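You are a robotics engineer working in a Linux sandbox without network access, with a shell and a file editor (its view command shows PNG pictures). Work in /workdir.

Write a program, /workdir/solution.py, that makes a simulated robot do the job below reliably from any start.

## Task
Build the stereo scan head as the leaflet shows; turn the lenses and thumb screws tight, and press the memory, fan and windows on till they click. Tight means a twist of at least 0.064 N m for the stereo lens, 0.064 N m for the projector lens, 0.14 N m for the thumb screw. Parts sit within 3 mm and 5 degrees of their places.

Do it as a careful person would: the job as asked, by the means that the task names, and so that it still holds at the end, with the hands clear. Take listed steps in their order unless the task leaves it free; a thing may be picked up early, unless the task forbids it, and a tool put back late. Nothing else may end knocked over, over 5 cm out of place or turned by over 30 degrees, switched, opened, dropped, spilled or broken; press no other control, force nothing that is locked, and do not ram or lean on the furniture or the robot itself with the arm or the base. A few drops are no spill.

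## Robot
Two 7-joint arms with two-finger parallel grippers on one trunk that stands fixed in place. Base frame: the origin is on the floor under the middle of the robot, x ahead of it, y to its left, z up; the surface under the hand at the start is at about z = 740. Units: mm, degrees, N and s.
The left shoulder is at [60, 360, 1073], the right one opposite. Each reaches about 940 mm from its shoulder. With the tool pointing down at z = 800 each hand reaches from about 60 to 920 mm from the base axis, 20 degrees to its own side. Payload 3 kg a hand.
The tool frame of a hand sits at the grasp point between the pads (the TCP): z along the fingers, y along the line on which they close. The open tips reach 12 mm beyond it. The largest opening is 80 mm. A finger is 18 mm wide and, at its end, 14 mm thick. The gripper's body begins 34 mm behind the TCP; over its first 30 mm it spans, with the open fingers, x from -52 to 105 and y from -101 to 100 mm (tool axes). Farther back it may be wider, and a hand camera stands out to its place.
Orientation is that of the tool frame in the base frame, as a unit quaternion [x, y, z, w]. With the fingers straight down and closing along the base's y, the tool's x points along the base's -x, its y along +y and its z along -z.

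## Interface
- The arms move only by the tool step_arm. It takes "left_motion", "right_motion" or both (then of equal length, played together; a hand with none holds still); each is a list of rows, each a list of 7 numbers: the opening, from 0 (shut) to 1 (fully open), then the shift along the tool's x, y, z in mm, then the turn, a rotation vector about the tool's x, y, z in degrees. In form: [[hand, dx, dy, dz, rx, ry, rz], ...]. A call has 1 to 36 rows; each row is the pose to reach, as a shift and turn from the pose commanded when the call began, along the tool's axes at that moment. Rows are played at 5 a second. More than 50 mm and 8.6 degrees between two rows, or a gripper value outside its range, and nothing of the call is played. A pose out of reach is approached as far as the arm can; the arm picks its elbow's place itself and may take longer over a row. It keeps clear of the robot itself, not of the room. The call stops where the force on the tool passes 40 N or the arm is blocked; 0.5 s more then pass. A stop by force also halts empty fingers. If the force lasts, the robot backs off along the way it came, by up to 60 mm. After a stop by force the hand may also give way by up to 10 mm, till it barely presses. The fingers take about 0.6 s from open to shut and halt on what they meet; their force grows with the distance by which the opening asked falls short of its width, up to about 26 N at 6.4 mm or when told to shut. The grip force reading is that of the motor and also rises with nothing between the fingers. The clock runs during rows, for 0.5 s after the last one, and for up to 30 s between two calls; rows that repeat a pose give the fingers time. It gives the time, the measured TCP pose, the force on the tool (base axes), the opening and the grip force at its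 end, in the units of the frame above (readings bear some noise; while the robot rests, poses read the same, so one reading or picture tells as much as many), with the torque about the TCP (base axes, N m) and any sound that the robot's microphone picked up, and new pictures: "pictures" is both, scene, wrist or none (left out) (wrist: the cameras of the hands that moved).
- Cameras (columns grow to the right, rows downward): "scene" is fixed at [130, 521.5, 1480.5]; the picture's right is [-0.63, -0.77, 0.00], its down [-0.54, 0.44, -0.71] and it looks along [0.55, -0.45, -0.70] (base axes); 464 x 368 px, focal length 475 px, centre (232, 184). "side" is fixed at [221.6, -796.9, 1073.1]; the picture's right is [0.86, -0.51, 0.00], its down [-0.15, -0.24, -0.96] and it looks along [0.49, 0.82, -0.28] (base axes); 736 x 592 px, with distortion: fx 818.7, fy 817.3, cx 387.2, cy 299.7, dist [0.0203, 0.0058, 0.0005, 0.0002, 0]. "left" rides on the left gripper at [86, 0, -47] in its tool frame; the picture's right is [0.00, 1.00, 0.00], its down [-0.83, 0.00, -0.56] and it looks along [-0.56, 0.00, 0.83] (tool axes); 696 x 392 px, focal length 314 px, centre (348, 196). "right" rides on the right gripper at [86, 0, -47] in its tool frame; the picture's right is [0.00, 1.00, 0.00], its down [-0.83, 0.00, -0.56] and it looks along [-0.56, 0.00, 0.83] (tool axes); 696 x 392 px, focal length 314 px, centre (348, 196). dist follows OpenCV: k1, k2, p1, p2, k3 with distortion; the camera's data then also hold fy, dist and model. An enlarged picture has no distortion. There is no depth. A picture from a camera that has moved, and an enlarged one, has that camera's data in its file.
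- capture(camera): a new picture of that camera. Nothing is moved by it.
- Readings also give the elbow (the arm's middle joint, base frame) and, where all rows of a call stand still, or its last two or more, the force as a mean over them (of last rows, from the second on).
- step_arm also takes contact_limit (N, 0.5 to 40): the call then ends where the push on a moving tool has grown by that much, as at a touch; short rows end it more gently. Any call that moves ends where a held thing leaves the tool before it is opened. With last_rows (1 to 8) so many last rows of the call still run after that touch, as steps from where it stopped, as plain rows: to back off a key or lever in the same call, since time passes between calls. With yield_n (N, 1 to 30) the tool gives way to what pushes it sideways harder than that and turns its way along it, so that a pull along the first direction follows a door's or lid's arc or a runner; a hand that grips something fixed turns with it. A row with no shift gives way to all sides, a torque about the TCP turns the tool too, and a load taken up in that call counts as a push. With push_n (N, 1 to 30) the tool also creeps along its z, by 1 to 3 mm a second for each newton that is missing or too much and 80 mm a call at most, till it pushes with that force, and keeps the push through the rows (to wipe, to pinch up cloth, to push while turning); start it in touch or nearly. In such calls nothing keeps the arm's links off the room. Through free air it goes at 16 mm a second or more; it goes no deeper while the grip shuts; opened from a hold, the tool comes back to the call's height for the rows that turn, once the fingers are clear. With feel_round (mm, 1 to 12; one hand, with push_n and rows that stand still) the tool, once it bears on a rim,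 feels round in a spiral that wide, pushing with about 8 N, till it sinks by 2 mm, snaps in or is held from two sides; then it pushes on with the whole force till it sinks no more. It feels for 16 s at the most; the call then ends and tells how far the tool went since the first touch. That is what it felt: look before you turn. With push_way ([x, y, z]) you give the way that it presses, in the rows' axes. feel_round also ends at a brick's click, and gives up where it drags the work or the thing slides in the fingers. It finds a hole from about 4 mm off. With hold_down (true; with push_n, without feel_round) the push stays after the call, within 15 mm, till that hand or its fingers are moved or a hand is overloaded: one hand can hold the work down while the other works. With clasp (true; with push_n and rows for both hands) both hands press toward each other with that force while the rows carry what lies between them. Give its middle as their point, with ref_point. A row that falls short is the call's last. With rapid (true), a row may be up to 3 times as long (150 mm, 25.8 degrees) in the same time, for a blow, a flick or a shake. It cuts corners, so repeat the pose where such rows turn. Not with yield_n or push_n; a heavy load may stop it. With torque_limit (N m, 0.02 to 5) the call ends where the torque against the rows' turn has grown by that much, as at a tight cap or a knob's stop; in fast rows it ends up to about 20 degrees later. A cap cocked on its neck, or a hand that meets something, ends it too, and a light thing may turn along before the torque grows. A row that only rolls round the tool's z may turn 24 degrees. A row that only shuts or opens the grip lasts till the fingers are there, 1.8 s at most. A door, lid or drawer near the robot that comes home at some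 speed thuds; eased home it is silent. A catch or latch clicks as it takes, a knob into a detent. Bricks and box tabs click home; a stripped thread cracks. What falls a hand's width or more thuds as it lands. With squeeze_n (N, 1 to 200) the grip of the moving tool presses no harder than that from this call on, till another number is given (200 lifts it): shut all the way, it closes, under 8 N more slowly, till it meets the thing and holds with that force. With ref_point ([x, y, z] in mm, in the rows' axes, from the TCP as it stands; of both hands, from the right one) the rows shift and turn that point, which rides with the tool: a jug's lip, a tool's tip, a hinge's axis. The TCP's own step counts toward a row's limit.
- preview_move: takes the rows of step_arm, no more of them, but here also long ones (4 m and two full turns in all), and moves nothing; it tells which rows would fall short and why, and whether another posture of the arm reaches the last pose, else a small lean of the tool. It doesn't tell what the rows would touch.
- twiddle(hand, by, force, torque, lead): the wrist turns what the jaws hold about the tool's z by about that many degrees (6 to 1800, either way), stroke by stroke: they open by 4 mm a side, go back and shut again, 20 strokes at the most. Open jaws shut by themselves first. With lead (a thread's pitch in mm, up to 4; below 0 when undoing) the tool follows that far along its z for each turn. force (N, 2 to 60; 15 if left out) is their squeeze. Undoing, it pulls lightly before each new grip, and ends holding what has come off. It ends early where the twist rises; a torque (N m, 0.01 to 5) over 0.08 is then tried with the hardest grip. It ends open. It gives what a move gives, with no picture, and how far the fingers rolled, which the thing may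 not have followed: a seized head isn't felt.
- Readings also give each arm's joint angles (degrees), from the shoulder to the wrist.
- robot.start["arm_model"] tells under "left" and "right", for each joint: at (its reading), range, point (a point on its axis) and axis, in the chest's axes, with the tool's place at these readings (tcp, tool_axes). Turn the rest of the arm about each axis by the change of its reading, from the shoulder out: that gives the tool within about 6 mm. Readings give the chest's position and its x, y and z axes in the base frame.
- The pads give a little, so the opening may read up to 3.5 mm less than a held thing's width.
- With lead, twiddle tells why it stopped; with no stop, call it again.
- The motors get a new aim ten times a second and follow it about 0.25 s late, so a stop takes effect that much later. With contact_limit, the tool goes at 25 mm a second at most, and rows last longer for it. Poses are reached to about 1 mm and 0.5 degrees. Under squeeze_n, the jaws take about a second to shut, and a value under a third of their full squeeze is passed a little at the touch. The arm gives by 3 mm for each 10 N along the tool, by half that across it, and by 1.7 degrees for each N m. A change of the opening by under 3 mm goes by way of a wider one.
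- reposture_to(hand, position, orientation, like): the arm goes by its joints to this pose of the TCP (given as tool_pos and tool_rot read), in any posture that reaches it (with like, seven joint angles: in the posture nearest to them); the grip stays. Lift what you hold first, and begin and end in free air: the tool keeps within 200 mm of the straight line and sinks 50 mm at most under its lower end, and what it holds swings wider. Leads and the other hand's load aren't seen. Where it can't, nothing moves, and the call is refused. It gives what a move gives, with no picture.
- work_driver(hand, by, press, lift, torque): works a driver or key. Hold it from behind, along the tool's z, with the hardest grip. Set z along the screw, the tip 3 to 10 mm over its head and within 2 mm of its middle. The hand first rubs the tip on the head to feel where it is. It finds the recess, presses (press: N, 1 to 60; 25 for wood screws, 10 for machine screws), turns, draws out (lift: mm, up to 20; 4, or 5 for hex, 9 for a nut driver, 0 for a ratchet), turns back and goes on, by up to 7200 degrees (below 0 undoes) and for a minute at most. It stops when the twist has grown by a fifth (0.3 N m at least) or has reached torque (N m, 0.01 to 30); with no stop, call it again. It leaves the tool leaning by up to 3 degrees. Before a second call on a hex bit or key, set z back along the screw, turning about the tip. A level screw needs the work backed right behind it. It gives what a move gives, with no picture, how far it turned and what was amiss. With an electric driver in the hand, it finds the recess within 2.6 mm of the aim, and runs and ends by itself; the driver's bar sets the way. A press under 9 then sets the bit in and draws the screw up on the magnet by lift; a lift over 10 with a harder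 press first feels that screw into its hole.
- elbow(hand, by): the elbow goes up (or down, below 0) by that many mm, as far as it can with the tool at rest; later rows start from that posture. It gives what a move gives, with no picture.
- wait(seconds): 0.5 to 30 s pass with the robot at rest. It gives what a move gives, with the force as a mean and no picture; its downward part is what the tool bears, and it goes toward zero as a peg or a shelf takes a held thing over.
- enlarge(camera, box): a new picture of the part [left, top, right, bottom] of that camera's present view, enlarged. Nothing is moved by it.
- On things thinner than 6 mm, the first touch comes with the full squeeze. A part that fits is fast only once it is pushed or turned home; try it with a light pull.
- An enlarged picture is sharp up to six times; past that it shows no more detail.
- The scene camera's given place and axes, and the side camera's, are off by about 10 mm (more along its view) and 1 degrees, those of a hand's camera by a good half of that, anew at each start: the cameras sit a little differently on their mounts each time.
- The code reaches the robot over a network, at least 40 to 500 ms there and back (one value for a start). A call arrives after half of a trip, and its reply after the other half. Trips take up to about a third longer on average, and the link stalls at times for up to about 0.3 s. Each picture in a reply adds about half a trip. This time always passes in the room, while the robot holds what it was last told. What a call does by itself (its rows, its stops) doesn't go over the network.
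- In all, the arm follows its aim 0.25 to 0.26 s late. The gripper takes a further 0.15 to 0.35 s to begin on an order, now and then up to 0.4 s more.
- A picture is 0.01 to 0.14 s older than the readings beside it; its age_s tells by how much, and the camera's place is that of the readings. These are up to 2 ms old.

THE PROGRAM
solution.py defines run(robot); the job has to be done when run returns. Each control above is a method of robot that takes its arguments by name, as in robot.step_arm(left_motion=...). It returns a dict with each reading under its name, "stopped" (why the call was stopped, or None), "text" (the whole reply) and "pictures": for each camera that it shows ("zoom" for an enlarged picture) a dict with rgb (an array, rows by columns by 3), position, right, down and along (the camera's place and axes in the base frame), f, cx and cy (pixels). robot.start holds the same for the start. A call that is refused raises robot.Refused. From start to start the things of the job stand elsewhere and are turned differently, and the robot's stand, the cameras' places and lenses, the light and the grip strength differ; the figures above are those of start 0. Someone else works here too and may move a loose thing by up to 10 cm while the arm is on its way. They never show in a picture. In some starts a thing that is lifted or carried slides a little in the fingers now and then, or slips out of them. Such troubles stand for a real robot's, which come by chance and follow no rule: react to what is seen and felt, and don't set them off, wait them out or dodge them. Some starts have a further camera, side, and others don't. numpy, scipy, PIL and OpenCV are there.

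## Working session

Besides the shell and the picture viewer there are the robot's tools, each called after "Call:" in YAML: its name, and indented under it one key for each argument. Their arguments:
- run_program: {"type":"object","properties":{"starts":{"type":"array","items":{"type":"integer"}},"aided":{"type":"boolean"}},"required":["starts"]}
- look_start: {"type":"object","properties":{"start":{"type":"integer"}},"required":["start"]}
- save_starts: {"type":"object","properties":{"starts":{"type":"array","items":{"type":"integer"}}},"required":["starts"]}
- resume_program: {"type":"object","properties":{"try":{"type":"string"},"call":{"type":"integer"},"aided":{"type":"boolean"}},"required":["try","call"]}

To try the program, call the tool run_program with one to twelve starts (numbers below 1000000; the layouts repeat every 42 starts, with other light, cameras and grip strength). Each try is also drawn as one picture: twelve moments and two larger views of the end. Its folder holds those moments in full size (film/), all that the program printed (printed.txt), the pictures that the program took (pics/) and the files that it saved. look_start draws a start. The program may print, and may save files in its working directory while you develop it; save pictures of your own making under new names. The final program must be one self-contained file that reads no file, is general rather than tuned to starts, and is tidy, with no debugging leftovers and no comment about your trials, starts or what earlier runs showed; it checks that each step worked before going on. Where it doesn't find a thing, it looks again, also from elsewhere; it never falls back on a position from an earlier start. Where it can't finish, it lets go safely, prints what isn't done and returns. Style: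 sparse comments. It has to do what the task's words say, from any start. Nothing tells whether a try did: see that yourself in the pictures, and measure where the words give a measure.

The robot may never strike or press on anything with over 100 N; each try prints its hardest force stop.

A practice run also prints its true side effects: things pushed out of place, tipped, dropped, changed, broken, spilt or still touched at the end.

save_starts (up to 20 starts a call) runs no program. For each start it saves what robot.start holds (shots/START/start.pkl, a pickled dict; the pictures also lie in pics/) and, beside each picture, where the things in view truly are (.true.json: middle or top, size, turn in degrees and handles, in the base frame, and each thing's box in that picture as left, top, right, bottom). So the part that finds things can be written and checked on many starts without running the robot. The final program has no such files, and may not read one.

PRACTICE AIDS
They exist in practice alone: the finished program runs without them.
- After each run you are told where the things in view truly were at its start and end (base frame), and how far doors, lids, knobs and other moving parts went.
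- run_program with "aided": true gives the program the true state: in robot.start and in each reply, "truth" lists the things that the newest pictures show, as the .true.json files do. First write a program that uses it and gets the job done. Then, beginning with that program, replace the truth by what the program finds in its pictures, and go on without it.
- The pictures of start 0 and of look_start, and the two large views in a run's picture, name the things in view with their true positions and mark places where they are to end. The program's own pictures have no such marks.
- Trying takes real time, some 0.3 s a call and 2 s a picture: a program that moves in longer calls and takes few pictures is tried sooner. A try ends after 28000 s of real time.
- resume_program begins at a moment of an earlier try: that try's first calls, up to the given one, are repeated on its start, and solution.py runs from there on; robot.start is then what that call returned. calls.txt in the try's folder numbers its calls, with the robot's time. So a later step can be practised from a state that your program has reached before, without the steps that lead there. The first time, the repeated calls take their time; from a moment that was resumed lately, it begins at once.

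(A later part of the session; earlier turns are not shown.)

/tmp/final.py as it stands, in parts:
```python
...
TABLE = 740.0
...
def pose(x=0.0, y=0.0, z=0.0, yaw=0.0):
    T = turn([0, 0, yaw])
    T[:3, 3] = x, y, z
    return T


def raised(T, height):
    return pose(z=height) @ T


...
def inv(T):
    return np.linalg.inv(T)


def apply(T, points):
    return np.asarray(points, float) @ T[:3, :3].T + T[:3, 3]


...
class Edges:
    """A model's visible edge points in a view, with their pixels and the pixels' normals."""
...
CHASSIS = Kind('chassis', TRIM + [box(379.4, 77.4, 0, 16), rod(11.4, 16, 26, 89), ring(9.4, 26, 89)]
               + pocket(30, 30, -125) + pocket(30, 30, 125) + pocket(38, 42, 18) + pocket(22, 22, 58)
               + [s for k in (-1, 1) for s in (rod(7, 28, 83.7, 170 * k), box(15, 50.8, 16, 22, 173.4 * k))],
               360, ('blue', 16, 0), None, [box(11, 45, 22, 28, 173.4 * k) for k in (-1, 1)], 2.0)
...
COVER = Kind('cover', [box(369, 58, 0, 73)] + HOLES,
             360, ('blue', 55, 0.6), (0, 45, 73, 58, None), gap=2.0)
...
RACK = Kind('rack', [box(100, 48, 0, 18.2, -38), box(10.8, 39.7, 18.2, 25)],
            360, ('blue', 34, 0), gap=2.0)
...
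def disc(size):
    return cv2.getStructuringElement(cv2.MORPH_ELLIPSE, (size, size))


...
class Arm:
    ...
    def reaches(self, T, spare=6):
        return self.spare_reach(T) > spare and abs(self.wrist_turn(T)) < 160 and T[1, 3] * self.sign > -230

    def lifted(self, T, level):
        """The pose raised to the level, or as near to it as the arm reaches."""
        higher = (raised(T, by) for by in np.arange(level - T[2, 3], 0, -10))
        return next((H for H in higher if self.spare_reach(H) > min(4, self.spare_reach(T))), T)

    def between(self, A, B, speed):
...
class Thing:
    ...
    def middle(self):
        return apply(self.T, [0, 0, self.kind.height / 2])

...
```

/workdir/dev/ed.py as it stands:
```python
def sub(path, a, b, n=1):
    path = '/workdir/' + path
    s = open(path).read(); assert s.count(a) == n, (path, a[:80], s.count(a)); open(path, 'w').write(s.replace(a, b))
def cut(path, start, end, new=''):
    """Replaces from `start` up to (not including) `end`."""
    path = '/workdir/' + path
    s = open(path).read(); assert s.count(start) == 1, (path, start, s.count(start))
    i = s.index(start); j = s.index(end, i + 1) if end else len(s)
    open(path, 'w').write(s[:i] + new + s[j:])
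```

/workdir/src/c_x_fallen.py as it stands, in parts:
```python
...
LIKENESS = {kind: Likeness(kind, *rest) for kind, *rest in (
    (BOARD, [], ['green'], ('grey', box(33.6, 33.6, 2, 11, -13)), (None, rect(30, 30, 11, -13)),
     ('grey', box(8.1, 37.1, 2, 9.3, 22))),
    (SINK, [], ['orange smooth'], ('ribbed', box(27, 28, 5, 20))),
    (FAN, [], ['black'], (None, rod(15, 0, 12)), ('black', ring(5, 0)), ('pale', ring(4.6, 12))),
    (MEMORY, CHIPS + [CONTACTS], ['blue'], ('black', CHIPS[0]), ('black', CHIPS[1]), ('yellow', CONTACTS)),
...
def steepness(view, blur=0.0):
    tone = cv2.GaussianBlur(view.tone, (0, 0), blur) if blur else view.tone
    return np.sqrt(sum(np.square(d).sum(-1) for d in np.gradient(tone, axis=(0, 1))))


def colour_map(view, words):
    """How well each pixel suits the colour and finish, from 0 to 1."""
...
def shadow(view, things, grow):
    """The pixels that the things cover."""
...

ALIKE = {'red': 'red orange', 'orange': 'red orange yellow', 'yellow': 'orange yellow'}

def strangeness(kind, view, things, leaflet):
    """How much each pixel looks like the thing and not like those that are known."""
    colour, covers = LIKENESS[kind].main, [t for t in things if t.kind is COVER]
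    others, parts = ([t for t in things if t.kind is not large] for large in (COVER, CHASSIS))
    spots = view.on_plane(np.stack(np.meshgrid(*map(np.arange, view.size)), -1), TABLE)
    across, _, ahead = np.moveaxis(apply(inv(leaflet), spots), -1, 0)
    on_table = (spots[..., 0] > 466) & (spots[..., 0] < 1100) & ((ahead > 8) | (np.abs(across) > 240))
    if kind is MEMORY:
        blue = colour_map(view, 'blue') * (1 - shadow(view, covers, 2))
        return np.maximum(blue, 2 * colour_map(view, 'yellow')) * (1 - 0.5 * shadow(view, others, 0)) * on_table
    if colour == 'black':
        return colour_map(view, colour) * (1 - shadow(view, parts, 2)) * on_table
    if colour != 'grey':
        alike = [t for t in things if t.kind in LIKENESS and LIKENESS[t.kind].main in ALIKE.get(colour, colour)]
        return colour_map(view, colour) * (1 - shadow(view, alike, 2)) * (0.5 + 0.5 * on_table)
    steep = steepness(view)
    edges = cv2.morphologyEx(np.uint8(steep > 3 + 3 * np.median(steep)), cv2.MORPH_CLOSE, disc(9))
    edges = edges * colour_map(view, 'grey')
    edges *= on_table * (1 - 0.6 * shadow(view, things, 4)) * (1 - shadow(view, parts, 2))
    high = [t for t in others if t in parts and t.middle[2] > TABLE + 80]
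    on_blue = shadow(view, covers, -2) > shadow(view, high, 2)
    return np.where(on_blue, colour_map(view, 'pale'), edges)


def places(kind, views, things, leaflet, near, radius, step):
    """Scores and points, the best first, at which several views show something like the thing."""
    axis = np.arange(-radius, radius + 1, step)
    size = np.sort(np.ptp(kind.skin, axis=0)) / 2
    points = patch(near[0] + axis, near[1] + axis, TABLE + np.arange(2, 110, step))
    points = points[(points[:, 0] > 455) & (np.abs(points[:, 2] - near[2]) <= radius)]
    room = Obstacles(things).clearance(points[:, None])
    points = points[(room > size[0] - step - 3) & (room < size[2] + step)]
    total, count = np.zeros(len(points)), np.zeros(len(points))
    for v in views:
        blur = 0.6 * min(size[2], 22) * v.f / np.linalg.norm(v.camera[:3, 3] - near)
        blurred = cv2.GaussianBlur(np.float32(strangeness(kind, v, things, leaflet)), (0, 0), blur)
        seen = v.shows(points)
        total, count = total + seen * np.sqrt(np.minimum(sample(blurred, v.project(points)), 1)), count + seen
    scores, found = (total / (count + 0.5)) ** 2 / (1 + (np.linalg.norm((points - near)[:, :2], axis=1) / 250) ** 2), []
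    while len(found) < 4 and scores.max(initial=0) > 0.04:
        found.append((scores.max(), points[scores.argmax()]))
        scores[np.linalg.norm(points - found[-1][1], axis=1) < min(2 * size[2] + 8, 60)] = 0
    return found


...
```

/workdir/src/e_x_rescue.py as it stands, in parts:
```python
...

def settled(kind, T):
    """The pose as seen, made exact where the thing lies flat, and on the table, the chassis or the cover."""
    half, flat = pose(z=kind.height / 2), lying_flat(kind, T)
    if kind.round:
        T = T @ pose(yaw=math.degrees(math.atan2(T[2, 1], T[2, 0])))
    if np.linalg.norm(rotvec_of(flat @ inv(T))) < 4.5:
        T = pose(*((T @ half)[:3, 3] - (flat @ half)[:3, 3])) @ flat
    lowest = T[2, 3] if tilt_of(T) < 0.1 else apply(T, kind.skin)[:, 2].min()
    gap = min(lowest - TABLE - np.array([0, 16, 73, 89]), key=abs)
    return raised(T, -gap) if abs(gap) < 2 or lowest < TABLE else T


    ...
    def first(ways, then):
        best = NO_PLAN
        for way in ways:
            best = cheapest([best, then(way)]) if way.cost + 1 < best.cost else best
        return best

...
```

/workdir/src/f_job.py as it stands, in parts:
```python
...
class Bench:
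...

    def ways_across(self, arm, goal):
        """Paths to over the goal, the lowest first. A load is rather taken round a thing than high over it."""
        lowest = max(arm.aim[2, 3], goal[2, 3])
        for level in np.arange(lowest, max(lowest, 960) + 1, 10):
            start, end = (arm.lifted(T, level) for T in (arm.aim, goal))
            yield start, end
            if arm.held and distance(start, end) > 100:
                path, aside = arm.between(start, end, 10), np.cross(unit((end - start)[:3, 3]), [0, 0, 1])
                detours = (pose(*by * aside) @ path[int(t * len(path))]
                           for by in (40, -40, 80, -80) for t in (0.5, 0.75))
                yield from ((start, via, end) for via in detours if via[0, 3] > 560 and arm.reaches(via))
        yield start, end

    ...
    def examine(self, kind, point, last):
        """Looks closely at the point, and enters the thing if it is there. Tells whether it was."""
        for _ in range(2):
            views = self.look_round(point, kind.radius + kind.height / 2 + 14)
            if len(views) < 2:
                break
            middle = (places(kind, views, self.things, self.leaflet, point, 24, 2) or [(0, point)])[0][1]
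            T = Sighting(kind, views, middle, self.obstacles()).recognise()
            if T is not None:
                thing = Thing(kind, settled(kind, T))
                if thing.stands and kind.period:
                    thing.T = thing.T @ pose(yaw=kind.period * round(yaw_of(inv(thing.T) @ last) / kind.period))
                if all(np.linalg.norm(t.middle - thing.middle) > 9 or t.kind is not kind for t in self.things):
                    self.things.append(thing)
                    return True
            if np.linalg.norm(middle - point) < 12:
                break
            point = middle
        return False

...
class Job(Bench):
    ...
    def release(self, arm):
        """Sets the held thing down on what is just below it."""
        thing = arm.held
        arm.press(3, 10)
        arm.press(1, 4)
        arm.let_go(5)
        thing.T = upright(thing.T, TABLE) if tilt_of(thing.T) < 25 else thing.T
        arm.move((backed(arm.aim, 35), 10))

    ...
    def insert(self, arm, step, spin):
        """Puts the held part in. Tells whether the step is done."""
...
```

```bash
cd /workdir; cp -r src old/src_v9; python3 - <<'E'
import sys; sys.path.insert(0,'dev')
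from ed import *
J, F, R = 'src/f_job.py', 'src/c_x_fallen.py', 'src/e_x_rescue.py'
sub(J, '''    def ways_across(self, arm, goal):
        """Paths to over the goal, the lowest first. A load is rather taken round a thing than high over it."""
''', '''    def ways_round(self, arm, goal, cover):
        """Low paths onto the cover from its front: what falls close behind it is beyond the fingers' reach."""
        (u, v, _), (to, _, _) = (apply(inv(cover.T), H[:3, 3]) for H in (arm.aim, goal))
        turning, vias = arm.between(arm.aim, goal, 10), []
        for along, H in ((math.copysign(250, u), turning[len(turning) // 2]), (to, goal))[int(v < -60):]:
            x, y, _ = apply(cover.T, [along, -80, 0])
            vias.append(pose(max(x, 550) - H[0, 3], y - H[1, 3], arm.aim[2, 3] - H[2, 3]) @ H)
        for level in np.arange(arm.aim[2, 3], goal[2, 3], 10):
            path = [arm.lifted(T, level) for T in (arm.aim, *vias)] + [arm.lifted(vias[-1], goal[2, 3]), goal]
            if all(arm.reaches(H) for H in path[1:-1]):
                yield path

    def ways_across(self, arm, goal):
        """Paths to over the goal, the lowest first. A load is rather taken round a thing than high over it."""
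        cover = self.named.get('cover')
        if arm.held and cover and cover.covers((goal @ arm.hold)[:3, 3]) and not cover.covers(arm.held.middle):
            yield from self.ways_round(arm, goal, cover)
''')
sub(F, '''ALIKE = {''', '''def outlines(view, things):
    """The pixels on and beside the things' edges."""
    mask = np.zeros(view.size[::-1], np.uint8)
    for edges in (Edges(t.kind.model, t.T, view) for t in things):
        for (u, v), scale in zip(edges.uv, edges.scale):
            cv2.circle(mask, (round(u), round(v)), round(2.5 * scale), 1, -1)
    return mask


ALIKE = {''')
cut(F, "    colour, covers = LIKENESS[kind].main", "    spots = view.on_plane", """    colour = LIKENESS[kind].main
    covers, chassis, racks = ([t for t in things if t.kind is large] for large in (COVER, CHASSIS, RACK))
    parts = [t for t in things if t not in covers + chassis + racks]
""")
cut(F, "        return np.maximum(blue, 2 *", "\n\ndef places", """        known = shadow(view, parts + chassis, 0)
        return np.maximum(blue, 2 * colour_map(view, 'yellow')) * (1 - 0.5 * known) * on_table
    if colour == 'black':
        return colour_map(view, colour) * (1 - shadow(view, parts + covers, 2)) * on_table
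    if colour != 'grey':
        alike = [t for t in parts + covers if LIKENESS[t.kind].main in ALIKE.get(colour, colour)]
        return colour_map(view, colour) * (1 - shadow(view, alike, 2)) * (0.5 + 0.5 * on_table)
    steep = steepness(view)
    edges = np.uint8(steep > 3 + 3 * np.median(steep)) * (1 - outlines(view, racks))
    edges = cv2.morphologyEx(edges, cv2.MORPH_CLOSE, disc(9)) * colour_map(view, 'grey') * on_table
    edges *= (1 - 0.6 * shadow(view, parts + covers + chassis, 4)) * (1 - shadow(view, parts + covers, 2))
    high = [t for t in parts if t.middle[2] > TABLE + 80]
    on_blue = shadow(view, covers, -2) > shadow(view, high, 2)
    return np.where(on_blue, colour_map(view, 'pale'), edges)
""")
cut(R, "def settled(kind, T):", "    half, flat", '''def settled(kind, T, things):
    """The pose as seen, made exact where the thing lies flat, and on the table or on one of the things."""
''')
cut(R, "    gap = min(lowest", "    return raised(T, -gap)", """    below = [t for t in things if t.kind in (CHASSIS, COVER, RACK) and t.covers((T @ half)[:3, 3])]
    levels = [TABLE] + [t.T[2, 3] + max(t.kind.solids, key=lambda s: s[3] * s[4])[6] for t in below]
    gap = min((lowest - level for level in levels), key=abs)
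""")
sub(J, "settled(kind, T))", "settled(kind, T, self.things))", 2)
sub('dev/t_rescue.py', "'rb')))\n    if tilt_of", "'rb')), job.things)\n    if tilt_of")
E
python3 dev/final.py /tmp/final.py; grep -n "def examine" -A22 src/f_job.py; cat dev/t_places.py
```

```text
2261 lines
203:    def examine(self, kind, point, last):
204-        """Looks closely at the point, and enters the thing if it is there. Tells whether it was."""
205-        for _ in range(2):
206-            views = self.look_round(point, kind.radius + kind.height / 2 + 14)
207-            if len(views) < 2:
208-                break
209-            middle = (places(kind, views, self.things, self.leaflet, point, 24, 2) or [(0, point)])[0][1]
210-            T = Sighting(kind, views, middle, self.obstacles()).recognise()
211-            if T is not None:
212-                thing = Thing(kind, settled(kind, T, self.things))
213-                if thing.stands and kind.period:
214-                    thing.T = thing.T @ pose(yaw=kind.period * round(yaw_of(inv(thing.T) @ last) / kind.period))
215-                if all(np.linalg.norm(t.middle - thing.middle) > 9 or t.kind is not kind for t in self.things):
216-                    self.things.append(thing)
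217-                    return True
218-            if np.linalg.norm(middle - point) < 12:
219-                break
220-            point = middle
221-        return False
222-
223-    def spot_large(self, kind, views, last):
224-        """Enters the cover or the full rack if the wide views show it. Tells whether they do."""
225-        for score, T in find(kind, views, TABLE, self.vacant, 90)[:1]:
import os; os.environ['OMP_NUM_THREADS']=os.environ['OPENBLAS_NUM_THREADS']='1'
exec(open('/workdir/dev/drops.py').read())
import time, multiprocessing
cv2.setNumThreads(1)
def one(p):
    D = load_drop(p); kind = KINDS[D['kind']]; t = D['truth']; job = D['job']
    t0 = time.time()
    found = places(kind, D['wide'], job.things, job.leaflet, np.r_[D['last'][:2], TABLE + 15], 240, 6)
    s = '%-10s %s %.0fs ' % (D['kind'], D['path'], time.time() - t0)
    if t:
        d = [np.linalg.norm(q - t['centre']) for _, q in found]
        s += 'rank %s seen %d ' % (np.argmin(d) if d and min(d) < 20 else '-', sum(v.shows(np.array([t['centre']]))[0] for v in D['wide'])) + ' '.join('%.2f(%.0f)' % (f[0], x) for f, x in zip(found, d))
        if D['close']:
            fine = places(kind, D['close'], job.things, job.leaflet, np.array(t['centre']) + [5, -5, 3], 20, 2)
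            s += ' | fine ' + ' '.join('%.2f(%.1f)' % (f[0], np.linalg.norm(f[1] - t['centre'])) for f in fine)
    else: s += ' '.join('%.2f%s' % (f[0], f[1].astype(int)) for f in found)
    ims = []
    for v in D['wide']:
        a = v.rgb.astype(np.uint8)[:, :, ::-1].copy()
        for i, (_, q) in enumerate(found): cv2.putText(a, str(i), tuple(int(x) for x in v.project(q)), 0, 0.8, (255, 0, 255), 2)
        ims.append(np.vstack([a, np.repeat(np.uint8(np.clip(strangeness(kind, v, job.things, job.leaflet), 0, 1) * 255)[..., None], 3, 2)]))
    if ims: cv2.imwrite('/tmp/rec/w%s.png' % D['path'], np.hstack(ims))
    return s
todo = []
for p in PATHS:
    D = pickle.load(open(p, 'rb'))
    if (len(sys.argv) < 2 or D['kind'] in sys.argv[1:]) and not (D['truth'] and D['truth']['centre'][2] < 700): todo.append((D['kind'], p))
with multiprocessing.Pool(2) as pool:
    for r in pool.imap(one, [p for _, p in sorted(todo)]): print(r, flush=True)
```

```bash
cd /workdir; ls; wc -l src/*.py; ls dev; ls runs | tail -30
```

```text
dev
old
pics
runs
shots
solution.py
src
start0
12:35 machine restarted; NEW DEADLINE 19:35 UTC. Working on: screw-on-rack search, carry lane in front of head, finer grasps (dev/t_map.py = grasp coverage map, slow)
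    84 src/a_head.py
   312 src/b_vision.py
   212 src/c_things.py
   275 src/c_x_fallen.py
   238 src/d_arm.py
   174 src/e_plan.py
   248 src/e_x_rescue.py
   722 src/f_job.py
    11 src/g_run.py
  2276 total
base.py
brief.sh
build.py
cal0.pkl
cal0.py
cal1.pkl
cal_s0.pkl
cal_s1.pkl
cal_s2.pkl
cal_s3.pkl
cal_s4.pkl
cal_s5.pkl
cal_s6.pkl
cal_s7.pkl
cal_s8.pkl
cal_s9.pkl
drops.py
e_data.py
e_drop.py
e_hand.py
e_ins.py
e_settle.py
e_tiny.py
e_touch.py
e_tq.py
e_tw.py
ed.py
events.sh
final.py
ins.py
lay0.pkl
lay1.pkl
lay2.pkl
lay3.pkl
lay4.pkl
lay5.pkl
lay6.pkl
lay7.pkl
lay8.pkl
lay9.pkl
mont.py
o1.py
o2.py
o3.py
o4.py
o5.py
o6.py
offline.py
show.sh
sights.py
stats.py
t_cal.py
t_cover.py
t_dims.py
t_find.py
t_map.py
t_places.py
t_plan.py
t_rec.py
t_reloc.py
t_rescue.py
t_sag.py
t_sight.py
t_wrist.py
tools.py
x_run.py
x_survey.py
036_start56
036_start57
036_start58
036_start59
036_start60
036_start61
037_start20
037_start21
037_start22
037_start23
037_start24
037_start25
037_start26
037_start27
037_start28
037_start29
037_start30
037_start31
038_start62
038_start63
038_start64
038_start65
038_start66
038_start67
038_start68
038_start69
038_start70
038_start71
038_start72
038_start73
```

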